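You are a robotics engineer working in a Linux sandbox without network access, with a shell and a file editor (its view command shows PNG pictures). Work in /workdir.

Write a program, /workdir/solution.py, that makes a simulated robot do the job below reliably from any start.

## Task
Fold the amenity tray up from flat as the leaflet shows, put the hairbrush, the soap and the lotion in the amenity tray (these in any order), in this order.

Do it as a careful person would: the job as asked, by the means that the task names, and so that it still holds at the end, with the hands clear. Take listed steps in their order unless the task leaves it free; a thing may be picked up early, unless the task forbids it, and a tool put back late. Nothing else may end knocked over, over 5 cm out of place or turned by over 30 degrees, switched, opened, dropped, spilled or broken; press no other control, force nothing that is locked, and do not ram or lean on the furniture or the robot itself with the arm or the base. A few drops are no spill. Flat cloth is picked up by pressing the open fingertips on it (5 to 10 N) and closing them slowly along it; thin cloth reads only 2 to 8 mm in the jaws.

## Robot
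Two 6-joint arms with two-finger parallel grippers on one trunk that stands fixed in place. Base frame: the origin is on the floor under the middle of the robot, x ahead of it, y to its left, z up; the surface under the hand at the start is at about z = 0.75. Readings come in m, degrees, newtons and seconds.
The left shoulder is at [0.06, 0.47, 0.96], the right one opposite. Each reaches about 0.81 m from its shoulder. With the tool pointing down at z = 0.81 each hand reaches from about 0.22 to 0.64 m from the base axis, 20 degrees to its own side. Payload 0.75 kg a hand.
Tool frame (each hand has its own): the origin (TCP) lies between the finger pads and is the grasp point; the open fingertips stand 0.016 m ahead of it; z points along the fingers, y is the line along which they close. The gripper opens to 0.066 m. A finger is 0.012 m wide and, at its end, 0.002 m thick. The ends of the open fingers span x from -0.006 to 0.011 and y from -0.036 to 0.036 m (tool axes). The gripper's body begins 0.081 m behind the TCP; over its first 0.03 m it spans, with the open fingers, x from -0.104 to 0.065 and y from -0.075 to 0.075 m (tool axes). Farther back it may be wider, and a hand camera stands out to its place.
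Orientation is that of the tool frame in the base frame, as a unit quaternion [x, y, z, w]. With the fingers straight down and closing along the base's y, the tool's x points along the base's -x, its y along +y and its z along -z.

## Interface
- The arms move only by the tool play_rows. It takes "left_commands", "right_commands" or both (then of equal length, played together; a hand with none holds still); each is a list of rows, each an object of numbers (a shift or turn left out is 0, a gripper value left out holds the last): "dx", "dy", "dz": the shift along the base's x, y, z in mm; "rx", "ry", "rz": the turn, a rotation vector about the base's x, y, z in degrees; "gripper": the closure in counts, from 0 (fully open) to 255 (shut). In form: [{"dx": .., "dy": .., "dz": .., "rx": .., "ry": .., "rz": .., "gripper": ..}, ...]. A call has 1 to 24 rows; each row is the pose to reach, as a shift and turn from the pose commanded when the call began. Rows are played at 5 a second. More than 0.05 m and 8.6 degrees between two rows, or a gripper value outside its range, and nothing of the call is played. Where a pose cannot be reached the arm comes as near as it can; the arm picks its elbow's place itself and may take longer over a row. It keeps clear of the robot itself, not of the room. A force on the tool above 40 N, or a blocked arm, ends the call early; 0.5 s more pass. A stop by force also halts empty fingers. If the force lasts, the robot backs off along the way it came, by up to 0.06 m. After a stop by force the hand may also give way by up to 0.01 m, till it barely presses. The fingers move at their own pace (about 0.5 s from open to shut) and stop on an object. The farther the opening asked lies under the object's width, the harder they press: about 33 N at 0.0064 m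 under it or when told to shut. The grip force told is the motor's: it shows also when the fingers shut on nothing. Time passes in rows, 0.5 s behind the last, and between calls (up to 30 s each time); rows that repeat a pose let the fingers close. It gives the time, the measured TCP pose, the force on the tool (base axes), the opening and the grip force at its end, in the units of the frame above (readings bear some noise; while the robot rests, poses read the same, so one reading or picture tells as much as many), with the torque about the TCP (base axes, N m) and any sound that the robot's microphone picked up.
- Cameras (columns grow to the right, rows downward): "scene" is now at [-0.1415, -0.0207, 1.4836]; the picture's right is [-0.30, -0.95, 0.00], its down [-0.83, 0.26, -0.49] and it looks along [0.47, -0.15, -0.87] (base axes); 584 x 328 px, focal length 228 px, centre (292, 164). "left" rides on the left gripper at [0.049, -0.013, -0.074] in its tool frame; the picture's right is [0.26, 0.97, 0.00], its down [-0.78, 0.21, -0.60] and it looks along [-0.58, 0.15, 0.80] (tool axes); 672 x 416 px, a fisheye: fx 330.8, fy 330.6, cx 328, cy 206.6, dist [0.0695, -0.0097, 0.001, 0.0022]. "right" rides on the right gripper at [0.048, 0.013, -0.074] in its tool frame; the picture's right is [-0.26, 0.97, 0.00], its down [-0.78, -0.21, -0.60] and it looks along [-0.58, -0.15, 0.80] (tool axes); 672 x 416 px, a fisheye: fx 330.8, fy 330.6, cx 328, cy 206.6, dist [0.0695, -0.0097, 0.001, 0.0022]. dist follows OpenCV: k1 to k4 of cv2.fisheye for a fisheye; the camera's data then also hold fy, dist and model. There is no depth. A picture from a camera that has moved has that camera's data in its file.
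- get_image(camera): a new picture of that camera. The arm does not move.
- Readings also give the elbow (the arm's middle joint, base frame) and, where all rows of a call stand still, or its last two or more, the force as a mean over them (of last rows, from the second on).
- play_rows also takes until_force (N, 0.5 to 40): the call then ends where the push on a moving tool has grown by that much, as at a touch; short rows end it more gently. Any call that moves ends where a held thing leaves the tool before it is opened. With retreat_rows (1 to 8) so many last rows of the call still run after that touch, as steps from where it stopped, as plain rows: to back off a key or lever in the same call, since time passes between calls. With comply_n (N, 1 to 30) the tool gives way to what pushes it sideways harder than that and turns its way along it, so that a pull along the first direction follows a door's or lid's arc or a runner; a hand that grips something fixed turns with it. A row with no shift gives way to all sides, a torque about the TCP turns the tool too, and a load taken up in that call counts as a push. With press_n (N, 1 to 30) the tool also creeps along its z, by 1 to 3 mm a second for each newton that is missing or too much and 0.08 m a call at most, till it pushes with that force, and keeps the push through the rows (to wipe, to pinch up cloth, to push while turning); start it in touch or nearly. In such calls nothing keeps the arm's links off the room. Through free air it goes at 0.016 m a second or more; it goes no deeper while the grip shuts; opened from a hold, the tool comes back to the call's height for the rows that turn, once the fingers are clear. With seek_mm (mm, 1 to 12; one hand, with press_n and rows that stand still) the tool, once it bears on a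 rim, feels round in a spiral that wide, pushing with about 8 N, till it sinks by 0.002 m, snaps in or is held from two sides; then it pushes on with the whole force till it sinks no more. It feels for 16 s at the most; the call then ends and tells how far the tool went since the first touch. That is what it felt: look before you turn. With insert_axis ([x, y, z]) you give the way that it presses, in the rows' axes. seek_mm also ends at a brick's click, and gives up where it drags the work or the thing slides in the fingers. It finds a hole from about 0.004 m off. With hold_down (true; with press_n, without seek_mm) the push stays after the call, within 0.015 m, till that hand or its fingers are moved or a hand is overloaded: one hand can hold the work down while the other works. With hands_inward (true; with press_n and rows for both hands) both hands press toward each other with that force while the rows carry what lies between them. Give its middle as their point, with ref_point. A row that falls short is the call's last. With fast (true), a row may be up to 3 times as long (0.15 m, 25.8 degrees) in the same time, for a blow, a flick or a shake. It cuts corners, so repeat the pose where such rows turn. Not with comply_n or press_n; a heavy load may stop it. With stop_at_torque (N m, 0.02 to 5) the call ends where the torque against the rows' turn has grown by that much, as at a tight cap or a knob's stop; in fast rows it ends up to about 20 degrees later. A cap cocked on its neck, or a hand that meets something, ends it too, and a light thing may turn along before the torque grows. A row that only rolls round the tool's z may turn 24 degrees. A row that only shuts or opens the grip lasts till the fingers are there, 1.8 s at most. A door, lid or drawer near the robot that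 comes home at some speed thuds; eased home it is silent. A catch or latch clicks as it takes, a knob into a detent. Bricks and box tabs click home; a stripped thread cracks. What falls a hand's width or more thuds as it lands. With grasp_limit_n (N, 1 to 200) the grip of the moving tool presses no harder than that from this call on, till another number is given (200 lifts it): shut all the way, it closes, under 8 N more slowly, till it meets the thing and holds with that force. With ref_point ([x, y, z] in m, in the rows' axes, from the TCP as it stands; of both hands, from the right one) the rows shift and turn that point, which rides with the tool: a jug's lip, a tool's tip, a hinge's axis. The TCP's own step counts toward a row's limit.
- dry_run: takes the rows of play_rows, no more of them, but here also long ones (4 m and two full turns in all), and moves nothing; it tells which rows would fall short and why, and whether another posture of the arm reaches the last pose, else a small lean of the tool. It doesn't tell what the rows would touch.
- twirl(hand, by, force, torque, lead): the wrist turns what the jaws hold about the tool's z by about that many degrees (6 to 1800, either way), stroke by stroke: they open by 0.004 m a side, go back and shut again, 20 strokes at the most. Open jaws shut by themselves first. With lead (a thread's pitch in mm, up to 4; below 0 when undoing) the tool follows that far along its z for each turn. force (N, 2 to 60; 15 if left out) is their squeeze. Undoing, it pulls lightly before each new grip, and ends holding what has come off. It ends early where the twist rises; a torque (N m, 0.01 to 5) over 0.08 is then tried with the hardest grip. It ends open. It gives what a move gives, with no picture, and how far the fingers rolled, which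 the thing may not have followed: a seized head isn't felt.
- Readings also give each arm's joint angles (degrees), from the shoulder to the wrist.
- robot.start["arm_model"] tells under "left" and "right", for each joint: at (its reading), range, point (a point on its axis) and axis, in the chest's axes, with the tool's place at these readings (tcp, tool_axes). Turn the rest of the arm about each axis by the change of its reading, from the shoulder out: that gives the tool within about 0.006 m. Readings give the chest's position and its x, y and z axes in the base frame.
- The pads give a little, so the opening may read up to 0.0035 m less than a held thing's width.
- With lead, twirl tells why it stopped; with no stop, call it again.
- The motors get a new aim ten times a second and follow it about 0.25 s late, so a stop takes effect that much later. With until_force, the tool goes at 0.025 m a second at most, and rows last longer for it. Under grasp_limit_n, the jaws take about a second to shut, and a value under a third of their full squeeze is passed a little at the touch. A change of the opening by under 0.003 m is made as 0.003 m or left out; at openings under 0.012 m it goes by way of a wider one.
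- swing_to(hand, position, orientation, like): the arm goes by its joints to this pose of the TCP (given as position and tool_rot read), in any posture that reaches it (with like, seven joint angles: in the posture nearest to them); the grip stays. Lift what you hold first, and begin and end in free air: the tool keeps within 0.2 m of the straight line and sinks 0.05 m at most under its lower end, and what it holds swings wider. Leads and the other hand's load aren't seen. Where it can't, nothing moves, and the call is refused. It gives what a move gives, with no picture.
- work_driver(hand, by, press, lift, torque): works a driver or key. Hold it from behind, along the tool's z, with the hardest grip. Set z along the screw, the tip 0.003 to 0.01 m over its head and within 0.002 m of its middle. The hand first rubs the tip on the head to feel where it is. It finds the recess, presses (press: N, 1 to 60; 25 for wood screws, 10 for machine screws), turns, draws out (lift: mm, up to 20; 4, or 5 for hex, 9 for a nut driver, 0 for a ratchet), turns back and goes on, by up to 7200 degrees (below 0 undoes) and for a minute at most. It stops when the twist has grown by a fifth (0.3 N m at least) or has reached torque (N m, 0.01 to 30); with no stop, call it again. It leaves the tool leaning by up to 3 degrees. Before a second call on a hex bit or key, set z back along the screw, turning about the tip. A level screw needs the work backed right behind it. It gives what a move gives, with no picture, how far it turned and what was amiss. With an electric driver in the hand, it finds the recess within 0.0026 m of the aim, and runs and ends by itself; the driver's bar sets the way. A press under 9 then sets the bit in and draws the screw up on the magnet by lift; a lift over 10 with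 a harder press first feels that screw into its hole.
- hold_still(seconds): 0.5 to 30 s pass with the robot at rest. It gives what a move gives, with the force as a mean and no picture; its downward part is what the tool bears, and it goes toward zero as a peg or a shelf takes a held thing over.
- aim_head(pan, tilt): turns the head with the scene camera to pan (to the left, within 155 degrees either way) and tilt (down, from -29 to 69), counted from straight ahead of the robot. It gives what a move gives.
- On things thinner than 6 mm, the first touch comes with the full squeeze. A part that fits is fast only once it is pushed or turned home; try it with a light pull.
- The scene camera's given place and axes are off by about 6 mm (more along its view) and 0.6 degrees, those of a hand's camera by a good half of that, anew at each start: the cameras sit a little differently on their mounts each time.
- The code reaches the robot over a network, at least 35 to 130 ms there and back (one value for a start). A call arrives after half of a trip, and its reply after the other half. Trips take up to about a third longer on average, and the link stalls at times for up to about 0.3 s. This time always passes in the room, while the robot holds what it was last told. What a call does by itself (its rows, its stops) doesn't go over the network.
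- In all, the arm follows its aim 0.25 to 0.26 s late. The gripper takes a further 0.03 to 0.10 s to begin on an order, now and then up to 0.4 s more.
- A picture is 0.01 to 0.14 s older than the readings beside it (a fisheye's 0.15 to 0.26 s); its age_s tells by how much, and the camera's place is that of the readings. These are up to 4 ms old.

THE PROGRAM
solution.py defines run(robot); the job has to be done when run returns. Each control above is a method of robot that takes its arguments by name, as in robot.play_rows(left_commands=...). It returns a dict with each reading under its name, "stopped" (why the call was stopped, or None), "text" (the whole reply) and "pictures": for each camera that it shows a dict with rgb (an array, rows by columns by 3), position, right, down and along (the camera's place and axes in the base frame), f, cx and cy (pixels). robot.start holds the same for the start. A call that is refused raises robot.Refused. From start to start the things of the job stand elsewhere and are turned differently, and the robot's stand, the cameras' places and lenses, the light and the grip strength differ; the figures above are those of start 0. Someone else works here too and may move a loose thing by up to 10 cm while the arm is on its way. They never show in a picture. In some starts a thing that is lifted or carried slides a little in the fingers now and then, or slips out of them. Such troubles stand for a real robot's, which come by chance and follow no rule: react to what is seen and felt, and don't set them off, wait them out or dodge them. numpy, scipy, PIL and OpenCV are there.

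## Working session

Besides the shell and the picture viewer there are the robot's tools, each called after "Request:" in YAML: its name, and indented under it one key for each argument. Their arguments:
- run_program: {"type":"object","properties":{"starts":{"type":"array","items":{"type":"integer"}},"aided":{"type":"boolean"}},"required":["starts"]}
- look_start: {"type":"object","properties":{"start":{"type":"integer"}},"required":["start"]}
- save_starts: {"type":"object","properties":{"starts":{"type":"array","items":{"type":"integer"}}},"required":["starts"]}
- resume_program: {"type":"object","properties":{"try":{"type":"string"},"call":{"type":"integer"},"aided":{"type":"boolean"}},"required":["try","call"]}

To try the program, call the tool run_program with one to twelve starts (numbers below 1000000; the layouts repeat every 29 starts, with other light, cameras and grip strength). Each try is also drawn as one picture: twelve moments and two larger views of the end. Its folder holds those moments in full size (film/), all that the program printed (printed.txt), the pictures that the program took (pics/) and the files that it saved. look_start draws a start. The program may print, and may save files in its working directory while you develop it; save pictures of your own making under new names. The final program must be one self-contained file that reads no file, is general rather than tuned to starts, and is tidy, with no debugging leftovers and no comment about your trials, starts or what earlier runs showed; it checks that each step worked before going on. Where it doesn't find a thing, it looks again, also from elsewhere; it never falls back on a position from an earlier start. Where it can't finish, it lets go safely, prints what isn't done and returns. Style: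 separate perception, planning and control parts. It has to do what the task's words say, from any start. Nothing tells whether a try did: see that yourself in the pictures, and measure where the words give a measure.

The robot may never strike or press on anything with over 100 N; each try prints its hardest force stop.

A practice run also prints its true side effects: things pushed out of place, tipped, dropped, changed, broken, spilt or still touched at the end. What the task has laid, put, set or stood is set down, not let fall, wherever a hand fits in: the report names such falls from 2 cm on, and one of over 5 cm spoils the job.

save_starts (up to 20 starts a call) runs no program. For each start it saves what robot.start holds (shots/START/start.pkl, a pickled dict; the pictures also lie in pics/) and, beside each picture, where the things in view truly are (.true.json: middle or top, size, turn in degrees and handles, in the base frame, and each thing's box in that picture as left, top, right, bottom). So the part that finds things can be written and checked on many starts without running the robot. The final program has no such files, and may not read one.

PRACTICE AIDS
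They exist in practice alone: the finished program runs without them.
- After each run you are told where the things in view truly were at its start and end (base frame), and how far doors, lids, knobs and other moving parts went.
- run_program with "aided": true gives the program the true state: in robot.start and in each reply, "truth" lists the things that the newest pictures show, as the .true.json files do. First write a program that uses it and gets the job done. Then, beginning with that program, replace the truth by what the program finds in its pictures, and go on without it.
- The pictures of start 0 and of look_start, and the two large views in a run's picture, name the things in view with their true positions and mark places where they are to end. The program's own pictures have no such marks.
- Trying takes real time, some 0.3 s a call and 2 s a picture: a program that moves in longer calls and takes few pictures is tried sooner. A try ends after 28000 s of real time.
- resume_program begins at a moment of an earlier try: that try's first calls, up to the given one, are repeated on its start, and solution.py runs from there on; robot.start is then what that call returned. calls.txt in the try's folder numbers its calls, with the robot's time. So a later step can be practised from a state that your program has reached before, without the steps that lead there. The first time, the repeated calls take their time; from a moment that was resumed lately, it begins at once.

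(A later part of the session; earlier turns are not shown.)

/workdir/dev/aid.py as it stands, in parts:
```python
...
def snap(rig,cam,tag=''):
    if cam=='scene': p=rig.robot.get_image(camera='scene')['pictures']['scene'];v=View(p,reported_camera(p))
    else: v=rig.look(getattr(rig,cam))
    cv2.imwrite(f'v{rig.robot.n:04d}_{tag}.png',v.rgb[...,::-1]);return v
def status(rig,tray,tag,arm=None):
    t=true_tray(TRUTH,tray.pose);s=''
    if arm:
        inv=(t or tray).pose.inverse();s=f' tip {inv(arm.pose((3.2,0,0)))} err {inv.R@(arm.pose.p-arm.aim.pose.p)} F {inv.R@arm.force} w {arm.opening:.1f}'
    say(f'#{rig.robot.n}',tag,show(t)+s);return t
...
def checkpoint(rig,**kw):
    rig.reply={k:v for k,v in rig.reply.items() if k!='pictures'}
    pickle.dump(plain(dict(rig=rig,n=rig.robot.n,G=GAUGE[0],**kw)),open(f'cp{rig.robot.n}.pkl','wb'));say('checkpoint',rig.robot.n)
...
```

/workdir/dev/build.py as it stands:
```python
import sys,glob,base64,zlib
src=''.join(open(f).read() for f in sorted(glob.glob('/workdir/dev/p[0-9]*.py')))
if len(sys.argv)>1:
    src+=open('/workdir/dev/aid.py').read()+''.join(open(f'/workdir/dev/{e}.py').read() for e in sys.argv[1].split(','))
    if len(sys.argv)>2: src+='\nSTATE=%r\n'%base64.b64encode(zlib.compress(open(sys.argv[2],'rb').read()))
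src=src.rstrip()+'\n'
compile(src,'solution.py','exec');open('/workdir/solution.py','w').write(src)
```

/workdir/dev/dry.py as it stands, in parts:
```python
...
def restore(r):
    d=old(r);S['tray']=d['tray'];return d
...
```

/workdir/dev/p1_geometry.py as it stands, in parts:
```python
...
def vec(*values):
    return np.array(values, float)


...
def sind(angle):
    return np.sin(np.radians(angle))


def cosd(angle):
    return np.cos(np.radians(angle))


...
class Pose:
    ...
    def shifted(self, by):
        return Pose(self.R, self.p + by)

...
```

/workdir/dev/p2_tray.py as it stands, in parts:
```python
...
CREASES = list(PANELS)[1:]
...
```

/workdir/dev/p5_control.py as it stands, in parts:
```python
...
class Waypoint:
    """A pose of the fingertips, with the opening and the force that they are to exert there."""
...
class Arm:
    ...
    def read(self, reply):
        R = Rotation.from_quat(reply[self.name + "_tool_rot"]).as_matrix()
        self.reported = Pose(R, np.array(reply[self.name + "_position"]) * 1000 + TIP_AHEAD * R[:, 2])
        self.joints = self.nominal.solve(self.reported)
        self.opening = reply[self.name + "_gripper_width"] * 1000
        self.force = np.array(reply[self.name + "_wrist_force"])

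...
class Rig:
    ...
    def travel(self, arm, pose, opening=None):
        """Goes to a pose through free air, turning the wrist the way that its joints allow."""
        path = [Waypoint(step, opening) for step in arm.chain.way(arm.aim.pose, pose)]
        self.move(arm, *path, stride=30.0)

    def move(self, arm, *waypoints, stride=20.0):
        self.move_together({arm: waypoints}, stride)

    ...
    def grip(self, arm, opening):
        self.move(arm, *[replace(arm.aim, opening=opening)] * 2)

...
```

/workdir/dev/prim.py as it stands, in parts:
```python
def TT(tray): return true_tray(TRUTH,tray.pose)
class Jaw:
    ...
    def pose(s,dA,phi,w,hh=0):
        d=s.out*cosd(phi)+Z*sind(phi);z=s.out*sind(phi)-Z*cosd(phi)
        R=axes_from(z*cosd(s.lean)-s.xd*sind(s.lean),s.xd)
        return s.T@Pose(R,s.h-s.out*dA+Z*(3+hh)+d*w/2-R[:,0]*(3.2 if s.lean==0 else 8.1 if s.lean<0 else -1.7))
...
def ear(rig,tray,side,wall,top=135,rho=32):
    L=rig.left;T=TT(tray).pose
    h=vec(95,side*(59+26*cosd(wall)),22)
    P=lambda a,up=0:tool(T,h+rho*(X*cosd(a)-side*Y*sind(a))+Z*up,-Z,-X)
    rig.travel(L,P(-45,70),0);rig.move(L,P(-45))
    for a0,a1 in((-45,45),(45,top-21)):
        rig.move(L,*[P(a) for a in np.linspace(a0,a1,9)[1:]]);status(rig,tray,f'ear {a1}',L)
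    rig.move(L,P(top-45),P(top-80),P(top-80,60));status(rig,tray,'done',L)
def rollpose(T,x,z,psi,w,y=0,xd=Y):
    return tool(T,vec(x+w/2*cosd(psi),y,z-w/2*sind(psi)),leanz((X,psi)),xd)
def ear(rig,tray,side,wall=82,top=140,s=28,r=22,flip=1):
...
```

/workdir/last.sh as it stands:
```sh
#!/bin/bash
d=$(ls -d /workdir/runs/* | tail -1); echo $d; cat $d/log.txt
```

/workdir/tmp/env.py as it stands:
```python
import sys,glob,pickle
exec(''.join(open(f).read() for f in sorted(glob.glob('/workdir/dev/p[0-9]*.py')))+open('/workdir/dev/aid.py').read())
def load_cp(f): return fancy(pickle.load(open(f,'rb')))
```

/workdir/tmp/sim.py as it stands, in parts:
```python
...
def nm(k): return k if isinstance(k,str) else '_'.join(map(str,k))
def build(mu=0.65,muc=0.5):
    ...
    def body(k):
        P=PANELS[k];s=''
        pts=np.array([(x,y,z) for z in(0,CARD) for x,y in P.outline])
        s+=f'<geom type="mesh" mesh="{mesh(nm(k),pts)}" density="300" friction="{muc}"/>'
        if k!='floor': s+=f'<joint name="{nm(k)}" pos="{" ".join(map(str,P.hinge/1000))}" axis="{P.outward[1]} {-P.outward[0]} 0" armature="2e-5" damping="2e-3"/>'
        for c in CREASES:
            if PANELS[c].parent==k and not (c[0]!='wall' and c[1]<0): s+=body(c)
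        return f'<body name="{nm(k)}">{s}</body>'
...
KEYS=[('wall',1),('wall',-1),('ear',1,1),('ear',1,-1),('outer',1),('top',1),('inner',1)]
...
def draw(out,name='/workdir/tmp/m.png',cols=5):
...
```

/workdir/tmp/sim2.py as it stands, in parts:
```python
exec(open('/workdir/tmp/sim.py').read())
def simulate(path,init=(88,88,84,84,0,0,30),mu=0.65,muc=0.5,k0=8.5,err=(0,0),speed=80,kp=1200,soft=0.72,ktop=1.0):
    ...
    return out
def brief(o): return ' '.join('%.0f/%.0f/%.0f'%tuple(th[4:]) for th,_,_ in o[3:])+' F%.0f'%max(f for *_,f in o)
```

```bash
cd /workdir; cat > tmp/sim3.py <<'E'
exec(open('/workdir/tmp/sim.py').read().replace("""        for c in CREASES:""","""        if k==('inner',1): s+='<geom name="tab" type="box" pos="0.2012 0 0.0015" size="0.0016 0.03 0.0012" contype="4" conaffinity="0" mass="1e-5" friction="0.5"/>'
        if k=='floor': s+='<geom type="box" pos="0.06 0 0.0015" size="0.029 0.05 0.0015" contype="0" conaffinity="4" friction="0.5"/>'
        for c in CREASES:"""))
MODELS={}
def simulate(path,init=(88,88,84,84,0,0,30),mu=0.65,k0=8.5,err=(0,0),speed=100,kp=1200,soft=0.72,ktop=1.0,tab=1):
    """path rows: (xB,zB,psi,w)"""
    if mu not in MODELS: MODELS[mu]=build(mu,0.5)
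    m=MODELS[mu];m.actuator_gainprm[:2,0]=kp;m.actuator_biasprm[:2,1]=-kp;m.dof_damping[[m.joint(k).dofadr[0] for k in 'xz']]=70;m.geom('tab').contype[:]=4*tab
    d=mujoco.MjData(m);J=[m.joint(nm(k)).qposadr[0] for k in KEYS];G=[m.joint(k).qposadr[0] for k in 'xzrAB']
    k=np.array((190,190,42,42,118,113*ktop,112))*k0/113/1000;rest=np.array(init,float);wear=np.clip(rest/26,0,1);d.qpos[J]=np.radians(rest)
    def q(r): x,z,psi,w=r;return vec((x+err[0]+w/2*cosd(psi))/1000,(z+err[1]-w/2*sind(psi))/1000,np.radians(psi),w/2000,w/2000)
    d.qpos[G]=q(path[0]);out=[]
    for a,b in zip(path,path[1:]):
        qa,qb=q(a),q(b);n=int(max(150,np.abs((qb-qa)*(1,1,.05,2,2)).max()*1e6/speed));fm=0
        for s in range(0,n+40,2):
            d.ctrl[:]=qa+(qb-qa)*min(1,s/n);th=np.degrees(d.qpos[J])
            rest=np.minimum(np.maximum(rest,np.minimum(0.58*th-8,0.51*th)),np.maximum(th,0));wear=np.maximum(wear,np.minimum(rest/26,1));d.qfrc_applied[J]=-k*(1-soft*wear)*(th-rest);mujoco.mj_step(m,d,2)
            fm=max(fm,abs(kp*(d.ctrl[0]-d.qpos[G[0]])))
        out.append((th.copy(),d.qpos[G].copy(),fm))
    return out
def brief(o): return ' '.join('%.0f/%.0f/%.0f'%tuple(th[4:]) for th,_,_ in o[2:])+' F%.0f'%max(f for *_,f in o[2:])
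def scen(seed):
    r=np.random.default_rng(seed)
    return dict(init=(88,88,84,84,0,0,r.uniform(20,32)),mu=float(r.choice([.55,.65,.8])),k0=r.uniform(6.5,11),err=r.uniform(-2.5,2.5,2)+(0,.7),kp=r.uniform(900,1900),soft=r.uniform(.68,.76),ktop=r.uniform(.95,1.1),tab=int(r.integers(2)))
E
cat > tmp/opt.py <<'E'
exec(open('/workdir/tmp/sim3.py').read())
import multiprocessing as mp
HEAD=[(200,6,45,0),(185,6,45,0),(165,24,45,0)]
P0=np.array([(146,42,45,0),(124,56,45,4),(104,61,40,14),(92,58,35,24),(82,52,30,30),(72,45,26,35),(66,38,22,38),(67,29,18,37),(73,20,12,29),(81,13,5,20),(90,9,0,5)],float)
def path(P): return HEAD+[tuple(r) for r in P]
def cost(a):
    P,seeds=a;c=0
    for s in seeds:
        o=simulate(path(P),**scen(s));th=o[-1][0];mid=o[-3][0]
        c+=min(60,abs(th[5]-90)+0.5*abs(th[5]+th[6]-180)+abs(th[4]-90))+0.3*min(50,max(0,mid[6]-mid[5]))+1.0*max(0,max(f for *_,f in o[2:])-11)
    return c/len(seeds)+0.003*np.sum(np.diff(P[:,:2],2,axis=0)**2)
if __name__=='__main__':
    r=np.random.default_rng(0);P=P0.copy();S=np.tile((3.,3,3,2),(len(P),1));S[-1]=(0,1,0,0);t0=time.time()
    with mp.Pool(2) as pool:
        g=0
        while time.time()-t0<520:
            seeds=list(r.integers(1e6,size=5));E=r.normal(size=(10,)+P.shape);E=(E+np.roll(E,1,1)+np.roll(E,-1,1))/1.7;E=np.r_[E,-E]
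            C=[np.clip(P+S*e,(50,8,0,0),(200,90,50,55)) for e in E];c=np.array(pool.map(cost,[(p,seeds) for p in C]));o=np.argsort(c)[:7];w=np.log(7.5)-np.log(np.arange(1,8));w/=w.sum()
            P=np.tensordot(w,np.array(C)[o],1);S*=0.985;g+=1
            if g%5==0: print(g,np.median(c).round(1),c.min().round(1),flush=True)
    np.save('/workdir/tmp/P.npy',P);print(P.round(0).astype(int).tolist())
    for s in range(8): print(brief(simulate(path(P),**scen(s))))
E
OMP_NUM_THREADS=1 timeout 575 python3 tmp/opt.py
```

```text
5 49.4 41.5
10 31.3 24.3
15 27.0 20.8
20 15.4 12.8
25 23.8 20.8
30 21.3 19.0
35 16.9 15.4
40 21.7 21.0
45 17.7 14.9
50 21.7 16.2
55 14.7 11.6
60 19.3 17.0
65 13.7 12.7
70 13.9 12.4
75 9.7 8.6
80 24.9 23.9
85 13.3 12.1
90 13.2 11.9
[[158, 47, 47, 4], [135, 64, 47, 4], [116, 70, 41, 2], [102, 66, 35, 17], [90, 57, 40, 20], [86, 49, 48, 17], [86, 37, 42, 20], [86, 24, 36, 19], [84, 12, 15, 10], [90, 9, 9, 1], [90, 9, 0, 5]]
26/6/42 47/6/46 63/6/46 69/9/60 81/9/52 91/11/70 90/33/100 87/42/109 90/79/90 89/84/93 90/83/98 F10
20/6/41 39/8/48 54/8/53 62/10/65 69/12/67 74/62/59 71/105/-3 71/116/-19 71/119/-24 70/112/-10 69/100/9 F12
26/7/34 49/7/36 66/7/35 76/9/41 87/13/50 90/12/62 90/47/78 87/81/71 89/92/77 89/91/86 89/91/87 F10
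22/8/35 44/9/36 66/5/28 80/5/27 91/12/34 91/22/34 90/89/32 88/96/55 89/95/74 89/92/85 89/91/88 F11
22/6/44 43/6/48 60/6/48 69/8/58 78/9/55 91/11/34 91/8/40 91/10/47 88/74/94 89/75/94 89/74/97 F9
22/6/41 42/8/48 59/8/50 68/11/60 78/10/54 91/13/74 88/51/79 87/83/69 88/88/74 88/87/76 88/85/80 F10
24/6/41 44/7/46 60/7/48 66/9/59 75/10/59 85/21/69 80/83/37 82/82/45 88/98/44 88/98/57 88/98/59 F14
25/5/38 47/6/43 63/6/44 70/10/57 81/10/51 91/8/37 90/46/83 87/81/71 88/87/75 88/88/76 88/86/79 F10
```

```bash
cd /workdir
sed -i 's/rig.travel(L,P(0,70),40);rig.move(L,P(0));rig.grip(L,0);status(rig,tray,.pinch.,L)/rig.travel(L,P(0,70),66);rig.move(L,P(0));rig.move(L,Waypoint(P(0),0),Waypoint(P(0),0),Waypoint(P(0),0));status(rig,tray,"pinch",L)/' dev/prim.py
cat > dev/x24.py <<'E'
def experiment(robot):
    d=restore(robot);rig,tray=d['rig'],d['tray'];L,R=rig.left,rig.right
    snap(rig,'left');ear(rig,tray,-1,flip=1,wall=90,top=146);checkpoint(rig,tray=tray);T=TT(tray).pose
    path=[(165,24,45,0),(158,47,47,4),(135,64,47,4),(114,68,41,4),(99,64,35,17),(88,57,40,20),(84,49,46,19),(84,37,42,22),(85,24,34,20),(85,13,15,12),(90,10,8,3),(90,9,0,0)]
    rig.travel(L,rollpose(T,215,80,45,0),0);snap(rig,'left')
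    rig.move(L,rollpose(T,215,6,45,0),rollpose(T,185,6,45,0))
    for k,r in enumerate(path):
        rig.move(L,Waypoint(rollpose(T,*r),r[3]),stride=6);status(rig,tray,str(r),L)
        if k in(3,8,11): checkpoint(rig,tray=tray)
    snap(rig,'left');rig.grip(L,0);status(rig,tray,'shut',L)
    rig.move(L,Waypoint(L.aim.pose,0));rig.grip(L,40);status(rig,tray,'open',L);rig.move(L,L.aim.pose.shifted(Z*80));snap(rig,'left');status(rig,tray,'up',L);checkpoint(rig,tray=tray)
E
python3 dev/build.py prim,x24 runs/043_start22/cp276.pkl && python3 dev/dry.py
```

```text
dry ok
```

Request:
resume_program:
  try: "043_start22"
  call: 276
  aided: true

```text
start 22: the program ran to its end; ended at 653 s after 21 calls; force stops 1, the hardest at 47 N; side effects: amenity is still touched; amenity left inner is still touched; picture: runs/044_start22/film.png
truly, at the start (base frame, m): amenity tray middle [0.337, 0.013, 0.751], turned 85.0 degrees; hairbrush middle [0.303, -0.313, 0.768], turned -116.0 degrees; amenity tray inside top [0.333, 0.013, 0.753], turned 85.0 degrees; soap middle [0.395, -0.314, 0.769], turned -116.0 degrees; lotion middle [0.355, -0.394, 0.795], turned -116.0 degrees; amenity tray front wall middle [0.42, 0.006, 0.751], turned to -0.0 degrees (shut 90.0, open 0.0); amenity tray back wall middle [0.255, 0.02, 0.751], turned to -0.0 degrees (shut 90.0, open 0.0); amenity tray right outer wall middle [0.347, 0.135, 0.751], turned to 0.0 degrees (shut 90.0, open 0.0); amenity tray left outer wall middle [0.328, -0.109, 0.751], turned to 0.0 degrees (shut 90.0, open 0.0); amenity tray right front ear middle [0.429, 0.127, 0.751], turned to 0.0 degrees (shut 90.0, open 0.0); amenity tray right wall top middle [0.349, 0.162, 0.751],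 turned to -0.0 degrees (shut 90.0, open 0.0); amenity tray left front ear middle [0.409, -0.114, 0.751], turned to -0.0 degrees (shut 90.0, open 0.0); amenity tray right back ear middle [0.266, 0.14, 0.751], turned to -0.0 degrees (shut 90.0, open 0.0); amenity tray left wall top middle [0.325, -0.136, 0.751], turned to -0.0 degrees (shut 90.0, open 0.0); amenity tray left back ear middle [0.246, -0.101, 0.751], turned to 0.0 degrees (shut 90.0, open 0.0); toiletries board middle [0.346, -0.334, 0.754], turned -116.0 degrees
truly, at the end (base frame, m): amenity tray middle [0.405, 0.15, 0.751], turned -92.0 degrees; hairbrush middle [0.303, -0.313, 0.768], turned -116.0 degrees; amenity tray inside top [0.409, 0.15, 0.753], turned -92.0 degrees; soap middle [0.395, -0.314, 0.769], turned -116.0 degrees; lotion middle [0.355, -0.394, 0.795], turned -116.0 degrees; amenity tray left wall top middle [0.408, 0.244, 0.799], turned to 90.4 degrees (shut 90.0, open 0.0); amenity tray left inner wall middle [0.407, 0.219, 0.792], turned to 18.0 degrees (shut 90.0, open 0.0); amenity tray left outer wall middle [0.408, 0.248, 0.776], turned to 90.6 degrees (shut 90.0, open 0.0); amenity tray left back ear middle [0.443, 0.244, 0.776], turned to 90.1 degrees (shut 90.0, open 0.0); amenity tray left front ear middle [0.374, 0.246, 0.776], turned to 90.3 degrees (shut 90.0, open 0.0); amenity tray right outer wall middle [0.401, 0.028, 0.752], turned to 0.2 degrees (shut 90.0, open 0.0); amenity tray front wall middle [0.345, 0.152, 0.776], turned to 87.0 degrees (shut 90.0, open 0.0); amenity tray back wall middle [0.465, 0.148, 0.776], turned to 86.7 degrees (shut 90.0, open 0.0); amenity tray right front ear middle [0.326, 0.037, 0.773], turned to -34.5 degrees (shut 90.0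, open 0.0); amenity tray right wall top middle [0.4, 0.0, 0.752], turned to 0.0 degrees (shut 90.0, open 0.0); amenity tray right back ear middle [0.48, 0.035, 0.773], turned to -45.1 degrees (shut 90.0, open 0.0)
truly, parts that move: amenity tray front wall turns from 90 (shut) to 0 (open) degrees: -0 at the start, -0 to 92.9 on the way, 87 at the end; amenity tray back wall turns from 90 (shut) to 0 (open) degrees: -0 at the start, -0 to 90.1 on the way, 86.7 at the end; amenity tray right outer wall turns from 90 (shut) to 0 (open) degrees: 0 at the start, 0 to 0.2 on the way, 0.2 at the end; amenity tray left outer wall turns from 90 (shut) to 0 (open) degrees: 0 at the start, 0 to 90.6 on the way, 90.6 at the end; amenity tray right front ear turns from 90 (shut) to 0 (open) degrees: 0 at the start, -34.5 to 0 on the way, -34.5 at the end; amenity tray right wall top turns from 90 (shut) to 0 (open) degrees: -0 at the start, -0 to -0 on the way, 0 at the end; amenity tray left front ear turns from 90 (shut) to 0 (open) degrees: -0 at the start, -34.5 to 142.6 on the way, 90.3 at the end; amenity tray right back ear turns from 90 (shut) to 0 (open) degrees: -0 at the start, -45.1 to -0 on the way, -45.1 at the end
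```

```bash
cd /workdir; ./last.sh | sed 's/ -(e[^)]*)//'
```

```text
/workdir/runs/044_start22
#280 pinch [406.9 147.8 88.4] W 87,90 +(e 85,0 o 0,1,31) tip [123.4 -60.8  22.6] err [ 0.4 -1.4 -0.9] F [-0.5 -3.1  5.2] w 2.0
#282 ear 146 [406.7 148.2 88.6] W 87,83 +(e 85,138 o 0,1,31) tip [ 73.9 -44.2  24.1] err [ 2.5 -0.   0.6] F [3.7 3.9 3.1] w 3.6
#284 ear 95 [406.7 148.2 88.6] W 87,87 +(e 85,95 o 0,1,31) tip [ 92.6 -33.5  23.7] err [ 0.4 -1.4  0.2] F [-2.3 -4.8 -2.5] w 2.0
#286 done [406.7 148.1 88.6] W 87,87 +(e 85,82 o 0,1,31) tip [ 92.2 -31.4  83.2] err [ 0.1  0.6 -0.3] F [ 0.2 -0.3 -2.5] w 24.9
checkpoint 286
#290 (165, 24, 45, 0) [406.7 148.2 88.6] W 87,87 +(e 85,82 o 1,7,54) tip [169.3  -2.   24.3] err [ 4.4 -2.   0.3] F [ 2.5 -2.4 -2.2] w 0.0
#291 (158, 47, 47, 4) [406.7 148.1 88.6] W 87,87 +(e 85,82 o 18,7,48) tip [162.3  -0.9  43.8] err [ 3.  -0.9 -1.7] F [ 1.2 -2.3 -2.4] w 3.1
#292 (135, 64, 47, 4) [406.7 148.1 88.5] W 87,87 +(e 85,82 o 39,9,52) tip [139.7  -1.   62.3] err [ 3.3 -1.2 -0.3] F [ 2.3  0.5 -2.2] w 3.4
#293 (114, 68, 41, 4) [406.6 148.2 88.6] W 87,87 +(e 85,85 o 57,9,55) tip [119.3  -1.4  67.9] err [ 3.8 -1.3  1.2] F [ 2.8  0.6 -0.7] w 3.4
checkpoint 293
#294 (99, 64, 35, 17) [406.6 148.1 88.6] W 87,87 +(e 87,87 o 68,12,64) tip [108.4  -1.5  62.9] err [ 2.4 -1.4  3.8] F [2.8 1.6 3.4] w 16.8
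#295 (88, 57, 40, 20) [406.7 148.1 88.5] W 87,87 +(e 89,89 o 89,12,56) tip [88.8 -1.8 66.8] err [-6.9 -2.  16.3] F [ 0.7  6.3 23.8] w 16.2
#296 (84, 49, 46, 19) [406.7 148.0 88.5] W 87,87 +(e 90,90 o 90,90,18) tip [81.4 -2.2 58.2] err [-9.4 -2.3 16.1] F [ 0.2  3.2 22.8] w 15.7
  #297 stops so far: 1, the hardest at 47 N | stopped in row 3 (left hand): the force on the tool passed its limit at 47 N (the readings are from after the stop); the commanded pose is now the measured one
Traceback (most recent call last):
  File "solution.py", line 778, in run
    try: experiment(Spy(robot))
         ~~~~~~~~~~^^^^^^^^^^^^
  File "solution.py", line 993, in experiment
    rig.move(L,Waypoint(rollpose(T,*r),r[3]),stride=6);status(rig,tray,str(r),L)
    ~~~~~~~~^^^^^^^^^^^^^^^^^^^^^^^^^^^^^^^^^^^^^^^^^^
  File "solution.py", line 669, in move
    self.move_together({arm: waypoints}, stride)
    ~~~~~~~~~~~~~~~~~~^^^^^^^^^^^^^^^^^^^^^^^^^^
  File "solution.py", line 694, in move_together
    raise Setback(stop)
<run_path>.Setback: stopped in row 3 (left hand): the force on the tool passed its limit at 47 N (the readings are from after the stop); the commanded pose is now the measured one
```

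```bash
cd /workdir
cat > dev/x25.py <<'E'
def experiment(robot):
    d=restore(robot);rig,tray=d['rig'],d['tray'];L,R=rig.left,rig.right
    snap(rig,'left');T=TT(tray).pose
    path=[(99,64,35,17),(88,57,40,20),(84,49,46,19),(74,58,35,17),(68,50,5,20),(62,46,-14,28),(62,46,-14,43),(62,36,5,41),(66,27,8,36),(73,19,6,28),(81,14,3,20),(86,12,0,14),(90,11,0,10),(90,11,0,6)]
    for k,r in enumerate(path):
        rig.move(L,Waypoint(rollpose(T,*r),r[3]),stride=6);status(rig,tray,str(r),L)
        if k in(8,): checkpoint(rig,tray=tray)
    snap(rig,'left');rig.grip(L,0);status(rig,tray,'shut',L);checkpoint(rig,tray=tray)
    rig.move(L,Waypoint(L.aim.pose,0));rig.grip(L,40);status(rig,tray,'open',L);rig.move(L,L.aim.pose.shifted(Z*80));snap(rig,'left');status(rig,tray,'up',L);checkpoint(rig,tray=tray)
E
python3 dev/build.py prim,x25 runs/044_start22/cp293.pkl && python3 dev/dry.py
```

```text
dry ok
```

Request:
resume_program:
  try: "044_start22"
  call: 293
  aided: true

```text
start 22: the program ran to its end; ended at 659 s after 10 calls; force stops 1, the hardest at 54 N; side effects: amenity is still touched; amenity left inner is still touched; picture: runs/045_start22/film.png
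truly, at the start (base frame, m): amenity tray middle [0.337, 0.013, 0.751], turned 85.0 degrees; hairbrush middle [0.303, -0.313, 0.768], turned -116.0 degrees; amenity tray inside top [0.333, 0.013, 0.753], turned 85.0 degrees; soap middle [0.395, -0.314, 0.769], turned -116.0 degrees; lotion middle [0.355, -0.394, 0.795], turned -116.0 degrees; amenity tray front wall middle [0.42, 0.006, 0.751], turned to -0.0 degrees (shut 90.0, open 0.0); amenity tray back wall middle [0.255, 0.02, 0.751], turned to -0.0 degrees (shut 90.0, open 0.0); amenity tray right outer wall middle [0.347, 0.135, 0.751], turned to 0.0 degrees (shut 90.0, open 0.0); amenity tray left outer wall middle [0.328, -0.109, 0.751], turned to 0.0 degrees (shut 90.0, open 0.0); amenity tray right front ear middle [0.429, 0.127, 0.751], turned to 0.0 degrees (shut 90.0, open 0.0); amenity tray right wall top middle [0.349, 0.162, 0.751], turned to -0.0 degrees (shut 90.0, open 0.0); amenity tray left front ear middle [0.409, -0.114, 0.751], turned to -0.0 degrees (shut 90.0, open 0.0); amenity tray right back ear middle [0.266, 0.14, 0.751], turned to -0.0 degrees (shut 90.0, open 0.0); amenity tray left wall top middle [0.325, -0.136, 0.751], turned to -0.0 degrees (shut 90.0, open 0.0); amenity tray left back ear middle [0.246, -0.101, 0.751], turned to 0.0 degrees (shut 90.0, open 0.0); toiletries board middle [0.346, -0.334, 0.754], turned -116.0 degrees
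truly, at the end (base frame, m): amenity tray middle [0.405, 0.15, 0.751], turned -92.0 degrees; hairbrush middle [0.303, -0.313, 0.768], turned -116.0 degrees; amenity tray inside top [0.409, 0.15, 0.753], turned -92.0 degrees; soap middle [0.395, -0.314, 0.769], turned -116.0 degrees; lotion middle [0.355, -0.394, 0.795], turned -116.0 degrees; amenity tray left inner wall middle [0.408, 0.244, 0.799], turned to 33.6 degrees (shut 90.0, open 0.0); amenity tray left wall top middle [0.409, 0.27, 0.795], turned to 82.2 degrees (shut 90.0, open 0.0); amenity tray left outer wall middle [0.408, 0.261, 0.772], turned to 59.0 degrees (shut 90.0, open 0.0); amenity tray left back ear middle [0.443, 0.246, 0.776], turned to 85.5 degrees (shut 90.0, open 0.0); amenity tray left front ear middle [0.373, 0.248, 0.776], turned to 85.6 degrees (shut 90.0, open 0.0); amenity tray right outer wall middle [0.401, 0.028, 0.752], turned to 0.2 degrees (shut 90.0, open 0.0); amenity tray front wall middle [0.345, 0.152, 0.776], turned to 87.0 degrees (shut 90.0, open 0.0); amenity tray back wall middle [0.465, 0.148, 0.776], turned to 86.7 degrees (shut 90.0, open 0.0); amenity tray right front ear middle [0.327, 0.037, 0.773], turned to -34.5 degrees (shut 90.0, open 0.0); amenity tray right wall top middle [0.4, 0.0, 0.752], turned to 0.0 degrees (shut 90.0, open 0.0); amenity tray right back ear middle [0.48, 0.035, 0.773], turned to -45.1 degrees (shut 90.0, open 0.0)
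truly, parts that move: amenity tray front wall turns from 90 (shut) to 0 (open) degrees: -0 at the start, -0 to 87 on the way, 87 at the end; amenity tray back wall turns from 90 (shut) to 0 (open) degrees: -0 at the start, -0 to 90.1 on the way, 86.7 at the end; amenity tray right outer wall turns from 90 (shut) to 0 (open) degrees: 0 at the start, 0 to 0.2 on the way, 0.2 at the end; amenity tray left outer wall turns from 90 (shut) to 0 (open) degrees: 0 at the start, 0 to 90.5 on the way, 59 at the end; amenity tray right front ear turns from 90 (shut) to 0 (open) degrees: 0 at the start, -34.5 to 0 on the way, -34.5 at the end; amenity tray right wall top turns from 90 (shut) to 0 (open) degrees: -0 at the start, -0 to -0 on the way, 0 at the end; amenity tray left front ear turns from 90 (shut) to 0 (open) degrees: -0 at the start, -0 to 90 on the way, 85.6 at the end; amenity tray right back ear turns from 90 (shut) to 0 (open) degrees: -0 at the start, -45.1 to -0 on the way, -45.1 at the end
```

```bash
cd /workdir; ./last.sh | sed 's/ -(e[^)]*)//'
```

```text
/workdir/runs/045_start22
#295 (99, 64, 35, 17) [406.6 148.1 88.6] W 87,87 +(e 87,87 o 68,12,64) tip [107.8  -1.3  63.3] err [ 1.8 -1.4  4.2] F [1.5 2.1 1.7] w 16.8
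#296 (88, 57, 40, 20) [406.7 148.2 88.5] W 87,87 +(e 89,89 o 88,12,53) tip [90.2 -2.1 66.8] err [-5.4 -2.3 16.2] F [ 1.5  6.4 24.2] w 16.5
#297 (84, 49, 46, 19) [406.7 148.1 88.5] W 87,87 +(e 90,90 o 90,92,15) tip [81.2 -2.7 58. ] err [-9.5 -2.9 15.9] F [ 0.3  1.9 21.4] w 15.7
#298 (74, 58, 35, 17) [406.7 148.1 88.5] W 87,87 +(e 89,89 o 88,85,35) tip [80.6 -2.5 57.4] err [-0.4 -2.6  4.3] F [1.1 0.5 3. ] w 17.9
#299 (68, 50, 5, 20) [406.7 148.1 88.5] W 87,87 +(e 90,90 o 90,88,52) tip [78.2 -2.2 50.6] err [ 0.3 -2.3  1.5] F [1.4 0.9 1. ] w 18.5
#300 (62, 46, -14, 28) [406.6 148.2 88.6] W 87,87 +(e 88,88 o 76,73,42) tip [76.7 -1.  50.1] err [ 1.  -1.   0.7] F [3.8 2.6 2.3] w 26.3
#301 (62, 46, -14, 43) [406.6 148.1 88.6] W 87,87 +(e 86,86 o 62,59,37) tip [84.3 -1.2 52.5] err [ 1.4 -1.1  1.3] F [-2.7 -3.3 -0.3] w 43.4
#302 (62, 36, 5, 41) [406.6 148.1 88.6] W 87,87 +(e 86,86 o 60,84,31) tip [83.1 -2.  52.8] err [ 0.6 -1.9 18.6] F [ 5.7  8.3 23.1] w 41.7
  #303 stops so far: 1, the hardest at 54 N | stopped in row 2 (left hand): the force on the tool passed its limit at 54 N (the readings are from after the stop); the commanded pose is now the measured one
Traceback (most recent call last):
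  File "solution.py", line 778, in run
    try: experiment(Spy(robot))
         ~~~~~~~~~~^^^^^^^^^^^^
  File "solution.py", line 991, in experiment
    rig.move(L,Waypoint(rollpose(T,*r),r[3]),stride=6);status(rig,tray,str(r),L)
    ~~~~~~~~^^^^^^^^^^^^^^^^^^^^^^^^^^^^^^^^^^^^^^^^^^
  File "solution.py", line 669, in move
    self.move_together({arm: waypoints}, stride)
    ~~~~~~~~~~~~~~~~~~^^^^^^^^^^^^^^^^^^^^^^^^^^
  File "solution.py", line 694, in move_together
    raise Setback(stop)
<run_path>.Setback: stopped in row 2 (left hand): the force on the tool passed its limit at 54 N (the readings are from after the stop); the commanded pose is now the measured one
```

```bash
cd /workdir
cat > tmp/s3.py <<'E'
exec(open('/workdir/tmp/sim3.py').read())
def flat(xA,steps): return [(xA,3.5,0,62),(xA,-8,0,62)]+[(xA,-8,-p,w) for p,w in steps]
def wtip(xA,phi,th,h=151):   # tip contact with a panel at th about h
    d=h-xA+1.5/sind(th);return d*sind(th)/sind(th-phi)
for name,xA,st in (('a',132,[(0,56),(10,56),(12,45),(12,30),(12,20),(20,20.5),(30,22),(40,24),(45,25)]),
           ('b',132,[(0,56),(10,56),(12,45),(12,30),(12,18),(20,17.5),(30,18),(40,19),(45,19)]),
           ('c',130,[(0,58),(10,58),(14,47),(18,34),(20,22),(28,22),(35,22),(42,22),(46,22)]),
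           ):
  for s in range(4):
    k=scen(s);k['init']=(88,88,0,0,0,0,k['init'][-1]);k['err']=(k['err'][0],0);o=simulate(flat(xA,st)+[(xA,-8,-20,60)],**k);print(name,k['err'][0].round(),' '.join('%.0f/%.0f'%tuple(th[5:]) for th,_,_ in o[1:]))
    if s==0 and name=='b': draw(o[1:])
E
python3 tmp/s3.py
```

```text
a -2.0 -0/28 0/42 7/60 9/78 10/86 24/80 24/89 22/99 22/102 6/52
a 2.0 0/21 1/33 -0/39 -1/39 -2/48 9/85 12/91 13/97 13/101 0/49
a -2.0 -0/23 2/34 9/49 11/72 13/84 21/83 24/87 28/91 30/92 9/45
a 0.0 -0/21 3/31 1/37 -0/38 10/69 13/84 15/91 16/96 17/98 1/47
b -2.0 -0/28 0/42 7/60 9/78 10/86 29/79 50/71 65/64 66/66 28/41
b 2.0 0/21 1/33 -0/39 -1/39 -2/49 11/87 13/94 13/102 14/106 0/52
b -2.0 -0/23 2/34 9/49 11/72 13/84 28/76 35/78 42/81 54/75 22/39
b 0.0 -0/21 3/31 1/37 -0/38 10/73 14/87 16/93 19/98 21/101 4/48
c -2.0 -0/29 1/43 7/61 9/80 12/92 23/88 25/94 24/101 24/106 7/54
c 2.0 0/25 2/37 -0/47 -1/53 9/84 12/91 13/97 13/103 14/106 0/52
c -2.0 -0/24 3/35 10/52 11/76 14/91 24/87 29/89 35/90 41/88 15/44
c 0.0 0/20 3/30 2/38 0/44 11/80 14/90 17/94 19/98 20/101 3/49
```

```bash
cd /workdir; cat > tmp/s4.py <<'E'
exec(open('/workdir/tmp/sim3.py').read())
P=[(200,6,45,0),(175,6,45,0),(152,16,50,0),(132,32,50,6),(115,43,50,12),(99,47,50,14),(95,59,50,14),(84,55,46,18),(72,44,36,28),(66,34,24,36),(68,24,14,33),(78,15,6,22),(88,10,0,10),(90,9,0,4)]
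for s in range(10):
    k=scen(s);o=simulate(P,**k);print(k['err'].round(),round(k['kp']),brief(o))
    if s==0: draw(o[2:],cols=4)
E
python3 tmp/s4.py
```

```text
[-2.  2.] 1813 22/38/77 11/61/76 12/65/79 -0/23/40 -0/18/37 -0/13/34 -0/7/30 -0/1/25 -0/0/19 -0/-0/14 -0/-0/8 F20
[ 2. -0.] 1323 22/18/91 37/21/75 59/15/58 78/8/46 90/4/42 90/25/88 90/25/101 88/26/114 89/30/126 90/53/121 89/71/110 F25
[-2.  1.] 1629 46/2/18 70/0/11 90/0/11 91/5/11 91/22/15 91/69/28 90/78/39 89/86/47 88/88/67 89/91/82 89/90/88 F24
[ 0. -1.] 1333 40/3/21 64/-0/9 86/0/8 90/2/8 91/9/8 92/31/8 90/86/30 88/91/46 88/89/68 89/92/83 89/90/90 F28
[-2.  1.] 1276 23/18/88 42/16/74 68/10/55 83/5/43 91/11/36 91/13/41 90/22/81 90/25/108 88/28/123 90/36/131 90/54/123 F24
[-1. -2.] 1283 40/2/23 66/-1/16 88/0/16 90/2/16 91/9/16 92/16/16 115/2/15 140/0/15 135/0/15 130/0/15 119/0/15 F31
[-1.  3.] 1533 25/24/83 38/35/73 33/73/54 26/62/66 25/66/70 19/73/79 -0/27/35 -0/22/32 -0/17/28 -0/10/24 -0/4/19 F23
[-1. -0.] 1774 27/26/72 38/80/39 61/89/23 76/65/26 85/78/26 89/99/29 90/102/29 90/103/38 90/102/48 89/99/58 88/98/60 F27
[1. 3.] 1291 41/2/21 65/-0/11 85/0/10 90/3/12 91/18/25 90/66/28 88/76/42 85/79/57 87/78/77 88/81/86 89/70/103 F14
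[1. 2.] 1815 23/13/96 35/23/95 47/86/34 63/68/49 69/73/44 71/79/37 71/81/36 72/80/37 72/79/40 73/76/45 76/63/66 F26
```

View /workdir/tmp/m.png

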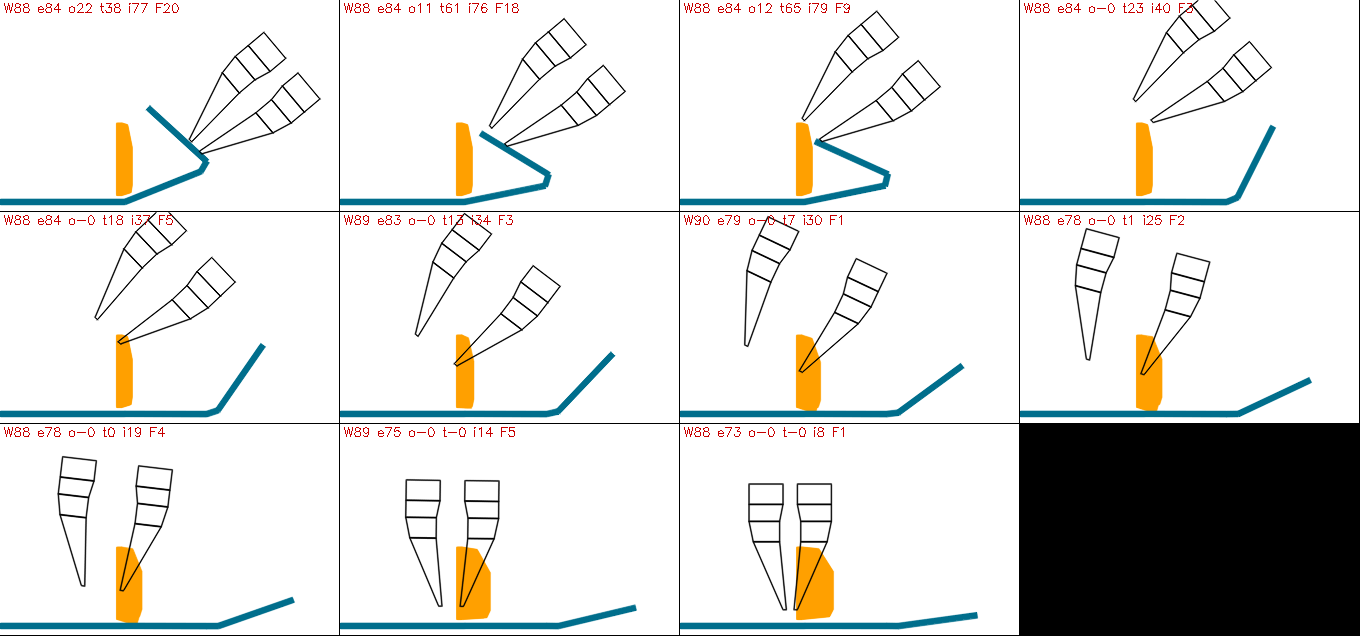

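```bash
cd /workdir; cat > tmp/opt.py <<'E'
exec(open('/workdir/tmp/sim3.py').read())
import multiprocessing as mp
HEAD=[(200,6,45,0),(185,6,45,0),(165,24,45,0)]
P0=np.array([(152,40,48,2),(132,48,50,6),(114,50,50,12),(99,53,50,14),(95,61,50,15),(84,56,46,19),(72,44,36,28),(66,34,24,36),(68,24,14,33),(78,15,6,22),(90,10,0,4)],float)
if len(sys.argv)>1: P0=np.load(sys.argv[1])
def path(P): return HEAD+[tuple(r) for r in P]
def cost(a):
    P,seeds=a;c=0
    for s in seeds:
        o=simulate(path(P),**scen(s));th=o[-1][0];mid=o[-4][0]
        c+=min(60,abs(th[5]-90)+0.5*abs(th[5]+th[6]-180)+abs(th[4]-90))+0.4*min(60,max(0,80-mid[5]))+0.5*min(30,max(0,86-min(x[0][4] for x in o[-6:])))+1.5*max(0,max(f for *_,f in o[2:])-12)
    return c/len(seeds)+0.003*np.sum(np.diff(P[:,:2],2,axis=0)**2)+0.003*np.sum(np.diff(P[:,2:],2,axis=0)**2)
if __name__=='__main__':
    r=np.random.default_rng(int(time.time()));P=P0.copy();S=np.tile((2.5,2.5,3,2),(len(P),1))*(0.5 if len(sys.argv)>1 else 1);S[-1]=(0,0,0,0);t0=time.time()
    with mp.Pool(2) as pool:
        g=0
        while time.time()-t0<530:
            seeds=list(r.integers(1e6,size=8));E=r.normal(size=(10,)+P.shape);E=(E+np.roll(E,1,1)+np.roll(E,-1,1))/1.7;E=np.r_[E,-E]
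            C=[np.clip(P+S*e,(50,8,0,0),(200,90,55,55)) for e in E];c=np.array(pool.map(cost,[(p,seeds) for p in C]));o=np.argsort(c)[:7];w=np.log(7.5)-np.log(np.arange(1,8));w/=w.sum()
            P=np.tensordot(w,np.array(C)[o],1);S*=0.985;g+=1
            if g%10==0: print(g,np.median(c).round(1),c.min().round(1),flush=True)
    np.save('/workdir/tmp/P.npy',P);print(P.round(0).astype(int).tolist())
    for s in range(12): print(scen(s)['err'].round(),brief(simulate(path(P),**scen(s))[2:]))
E
OMP_NUM_THREADS=1 timeout 578 python3 tmp/opt.py
```

```text
10 29.4 27.2
20 34.6 26.4
30 26.7 24.9
40 23.7 23.0
50 27.2 24.6
60 24.5 23.8
[[143, 39, 36, 5], [127, 49, 37, 5], [112, 58, 42, 7], [97, 64, 49, 9], [80, 66, 50, 15], [68, 59, 50, 20], [59, 47, 46, 24], [60, 38, 38, 24], [69, 35, 25, 19], [82, 27, 13, 11], [90, 10, 0, 4]]
[-2.  2.] 57/10/77 74/8/71 87/10/76 90/39/67 91/98/42 91/100/46 88/95/44 87/93/51 88/97/60 F13
[ 2. -0.] 46/11/83 63/10/80 77/12/86 88/16/92 90/71/53 90/99/52 88/95/48 87/94/51 88/98/59 F13
[-2.  1.] 59/12/66 78/7/49 90/13/53 90/46/59 90/94/38 90/97/39 85/82/53 86/79/66 88/93/64 F14
[ 0. -1.] 56/13/70 76/7/50 91/10/46 90/43/60 90/96/37 90/98/39 85/86/49 86/85/61 88/93/65 F14
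[-2.  1.] 52/10/78 70/8/68 84/9/72 90/27/78 91/87/43 90/97/44 87/90/44 87/88/57 88/96/61 F11
[-1. -2.] 53/14/73 72/11/64 86/13/68 90/46/60 90/96/39 90/99/42 86/89/45 87/88/57 88/93/64 F12
[-1.  3.] 53/10/75 70/8/66 83/10/72 90/25/81 90/94/45 90/99/46 87/90/44 87/87/58 88/94/63 F12
[-1. -0.] 54/12/74 72/10/68 87/12/71 90/44/62 91/96/43 91/99/44 88/94/44 87/92/52 88/97/60 F13
[1. 3.] 51/11/73 70/7/59 83/9/66 90/25/80 90/93/42 90/98/43 86/88/46 86/86/59 88/91/66 F13
[1. 2.] 49/10/81 66/8/76 79/10/82 90/12/95 90/60/54 90/99/52 86/89/44 86/86/59 88/97/61 F15
[-2.  1.] 53/10/76 72/6/59 86/7/63 90/20/81 90/42/68 89/87/45 83/68/69 85/66/81 87/86/72 F11
[-2. -1.] 57/19/65 75/16/59 90/18/62 91/72/39 91/98/38 91/101/41 90/97/40 88/96/48 88/98/59 F14
```

```bash
cd /workdir
cat > tmp/opt2.py <<'E'
exec(open('/workdir/tmp/sim3.py').read())
import multiprocessing as mp
HEAD=[(200,6,45,0),(185,6,45,0),(165,24,45,0)]
P0=np.array([(147,38),(131,48),(117,55),(103,59),(90,57),(79,47),(72,34)],float)
def path(P): return HEAD+[(x,z,45,0) for x,z in P]
def sc(s):
    k=scen(s);k['err']=(k['err']-(0,.7))*1.3+(0,.7);return k
def cost(a):
    P,seeds=a;c=0
    for s in seeds:
        o=simulate(path(P),**sc(s));T=np.array([x[0] for x in o])
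        c+=max(0,85-T[:,5].max())+0.3*max(0,T[:,5].max()-100)+0.2*max(0,T[:,6].max()-85)+max(0,88-T[:,4].max())+1.5*max(0,max(f for *_,f in o[2:])-10)
    return c/len(seeds)+0.003*np.sum(np.diff(P[:,:2],2,axis=0)**2)
if __name__=='__main__':
    r=np.random.default_rng(int(time.time()));P=P0.copy();S=2.0;t0=time.time()
    with mp.Pool(2) as pool:
        g=0
        while time.time()-t0<300:
            seeds=list(r.integers(1e6,size=10));E=r.normal(size=(8,)+P.shape);E=(E+np.roll(E,1,1)+np.roll(E,-1,1))/1.7;E=np.r_[E,-E]
            C=[P+S*e for e in E];c=np.array(pool.map(cost,[(p,seeds) for p in C]));o=np.argsort(c)[:7];w=np.log(7.5)-np.log(np.arange(1,8));w/=w.sum()
            P=np.tensordot(w,np.array(C)[o],1);S*=0.985;g+=1
            if g%10==0: print(g,np.median(c).round(1),c.min().round(1),flush=True)
    np.save('/workdir/tmp/P2.npy',P);print(P.round(0).astype(int).tolist())
    for s in range(14): print(sc(s)['err'].round(),brief(simulate(path(P),**sc(s))))
E
OMP_NUM_THREADS=1 timeout 578 python3 tmp/opt2.py
```

```text
10 6.6 4.4
20 3.9 3.0
30 2.7 2.4
40 5.4 3.9
50 4.2 2.3
60 3.9 2.9
[[154, 36], [140, 59], [122, 70], [102, 69], [84, 55], [73, 36], [66, 19]]
[-3.  3.] 17/10/62 45/5/44 63/3/38 74/6/50 85/11/78 90/46/67 91/100/47 F9
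[ 3. -1.] 10/9/57 34/7/49 53/6/45 66/8/56 77/12/86 91/26/88 91/101/52 F9
[-3.  1.] 19/11/46 47/5/30 65/4/29 77/7/37 90/14/56 90/70/42 90/98/37 F10
[ 1. -2.] 16/11/41 43/5/27 63/3/24 79/5/28 91/22/32 90/89/25 91/99/22 F13
[-3.  1.] 13/9/60 39/7/49 60/4/40 73/6/48 86/11/69 91/45/66 91/98/44 F10
[-1. -2.] 14/10/53 40/6/43 61/3/35 75/7/46 89/13/69 90/78/39 91/99/38 F9
[-1.  4.] 15/10/57 41/6/44 60/3/36 72/7/48 81/11/74 90/34/77 91/99/48 F9
[-2. -1.] 14/10/56 42/6/43 63/4/34 75/7/45 89/13/71 90/78/42 91/100/41 F12
[2. 3.] 15/10/49 41/6/36 60/4/29 71/8/41 82/12/67 90/35/76 90/98/46 F9
[2. 2.] 12/8/60 37/6/49 56/4/42 68/7/54 79/11/84 90/23/90 91/100/52 F10
[-2.  1.] 14/8/56 39/6/46 59/3/38 73/5/46 86/10/65 90/20/91 90/63/54 F9
[-3. -2.] 18/13/45 47/6/30 67/4/26 81/7/33 90/34/45 91/90/23 91/101/23 F12
[-2. -0.] 14/12/51 40/8/41 62/4/31 76/7/39 88/11/63 90/75/42 91/100/41 F9
[-2. -2.] 13/10/59 40/7/48 61/4/39 75/8/51 89/13/79 90/96/41 91/102/43 F13
```

```bash
cd /workdir; cat > tmp/s5.py <<'E'
exec(open('/workdir/tmp/sim3.py').read())
P=[(200,6),(185,6),(165,24),(154,36),(140,59),(122,70),(102,69),(93,62),(84,55),(78,45),(73,36),(70,28),(66,19)]
P=[(x,z,45,0) for x,z in P];O=[]
for s in (0,1,4):
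    k=scen(s);o=simulate(P,**k);print(k['err'].round(),round(k['kp']),k['mu'])
    for p,(th,g,f) in list(zip(P[1:],o))[6:]: print(p[:2],g[:2]*1000,(np.array(p[:2])+k['err']-g[:2]*1000)*k['kp']/1000,th[4:])
    O+=o[6:]
draw(O[:12],cols=6)
E
python3 tmp/s5.py
```

```text
[-2.  2.] 1813 0.65
(93, 62) [91.5 66. ] [-1.7 -3.1] [77.8 10.1 65.1]
(84, 55) [82.2 59.3] [-1.2 -3.7] [85.  11.7 80.2]
(78, 45) [76.2 50.3] [-1.  -5.6] [90.4 18.6 92.2]
(73, 36) [72.3 46. ] [ -3.2 -14.1] [90.4 55.2 58.2]
(70, 28) [69.7 39.8] [ -3.9 -17.2] [90.5 97.4 47.5]
(66, 19) [66.7 36. ] [ -5.7 -26.7] [ 90.6 100.6  47.6]
[ 2. -0.] 1323 0.8
(93, 62) [97.4 64.8] [-2.9 -4. ] [71.7 10.4 70.1]
(84, 55) [88.1 58.2] [-2.5 -4.6] [78.7 12.1 87.2]
(78, 45) [81.3 50.5] [-1.4 -7.6] [86.8 15.5 99.1]
(73, 36) [76.6 48.3] [ -1.8 -16.6] [90.4 31.8 81.8]
(70, 28) [73.1 40.2] [ -1.1 -16.5] [90.  97.8 51.7]
(66, 19) [72.7 38.5] [ -5.9 -26.2] [ 90.6 100.7  51.3]
[-2.  1.] 1276 0.8
(93, 62) [93.5 67. ] [-3.3 -4.8] [78.1  9.1 59.5]
(84, 55) [84.  61.3] [-2.7 -6.5] [85.3 11.1 72.3]
(78, 45) [77.7 52.6] [-2.3 -8.1] [90.5 19.5 86.4]
(73, 36) [74.7 48.3] [ -4.9 -14.1] [90.5 45.4 65.7]
(70, 28) [71.9 41.9] [ -5.1 -16.2] [90.5 92.1 45. ]
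(66, 19) [70.1 39.1] [ -7.9 -24. ] [90.5 98.  44.6]
```

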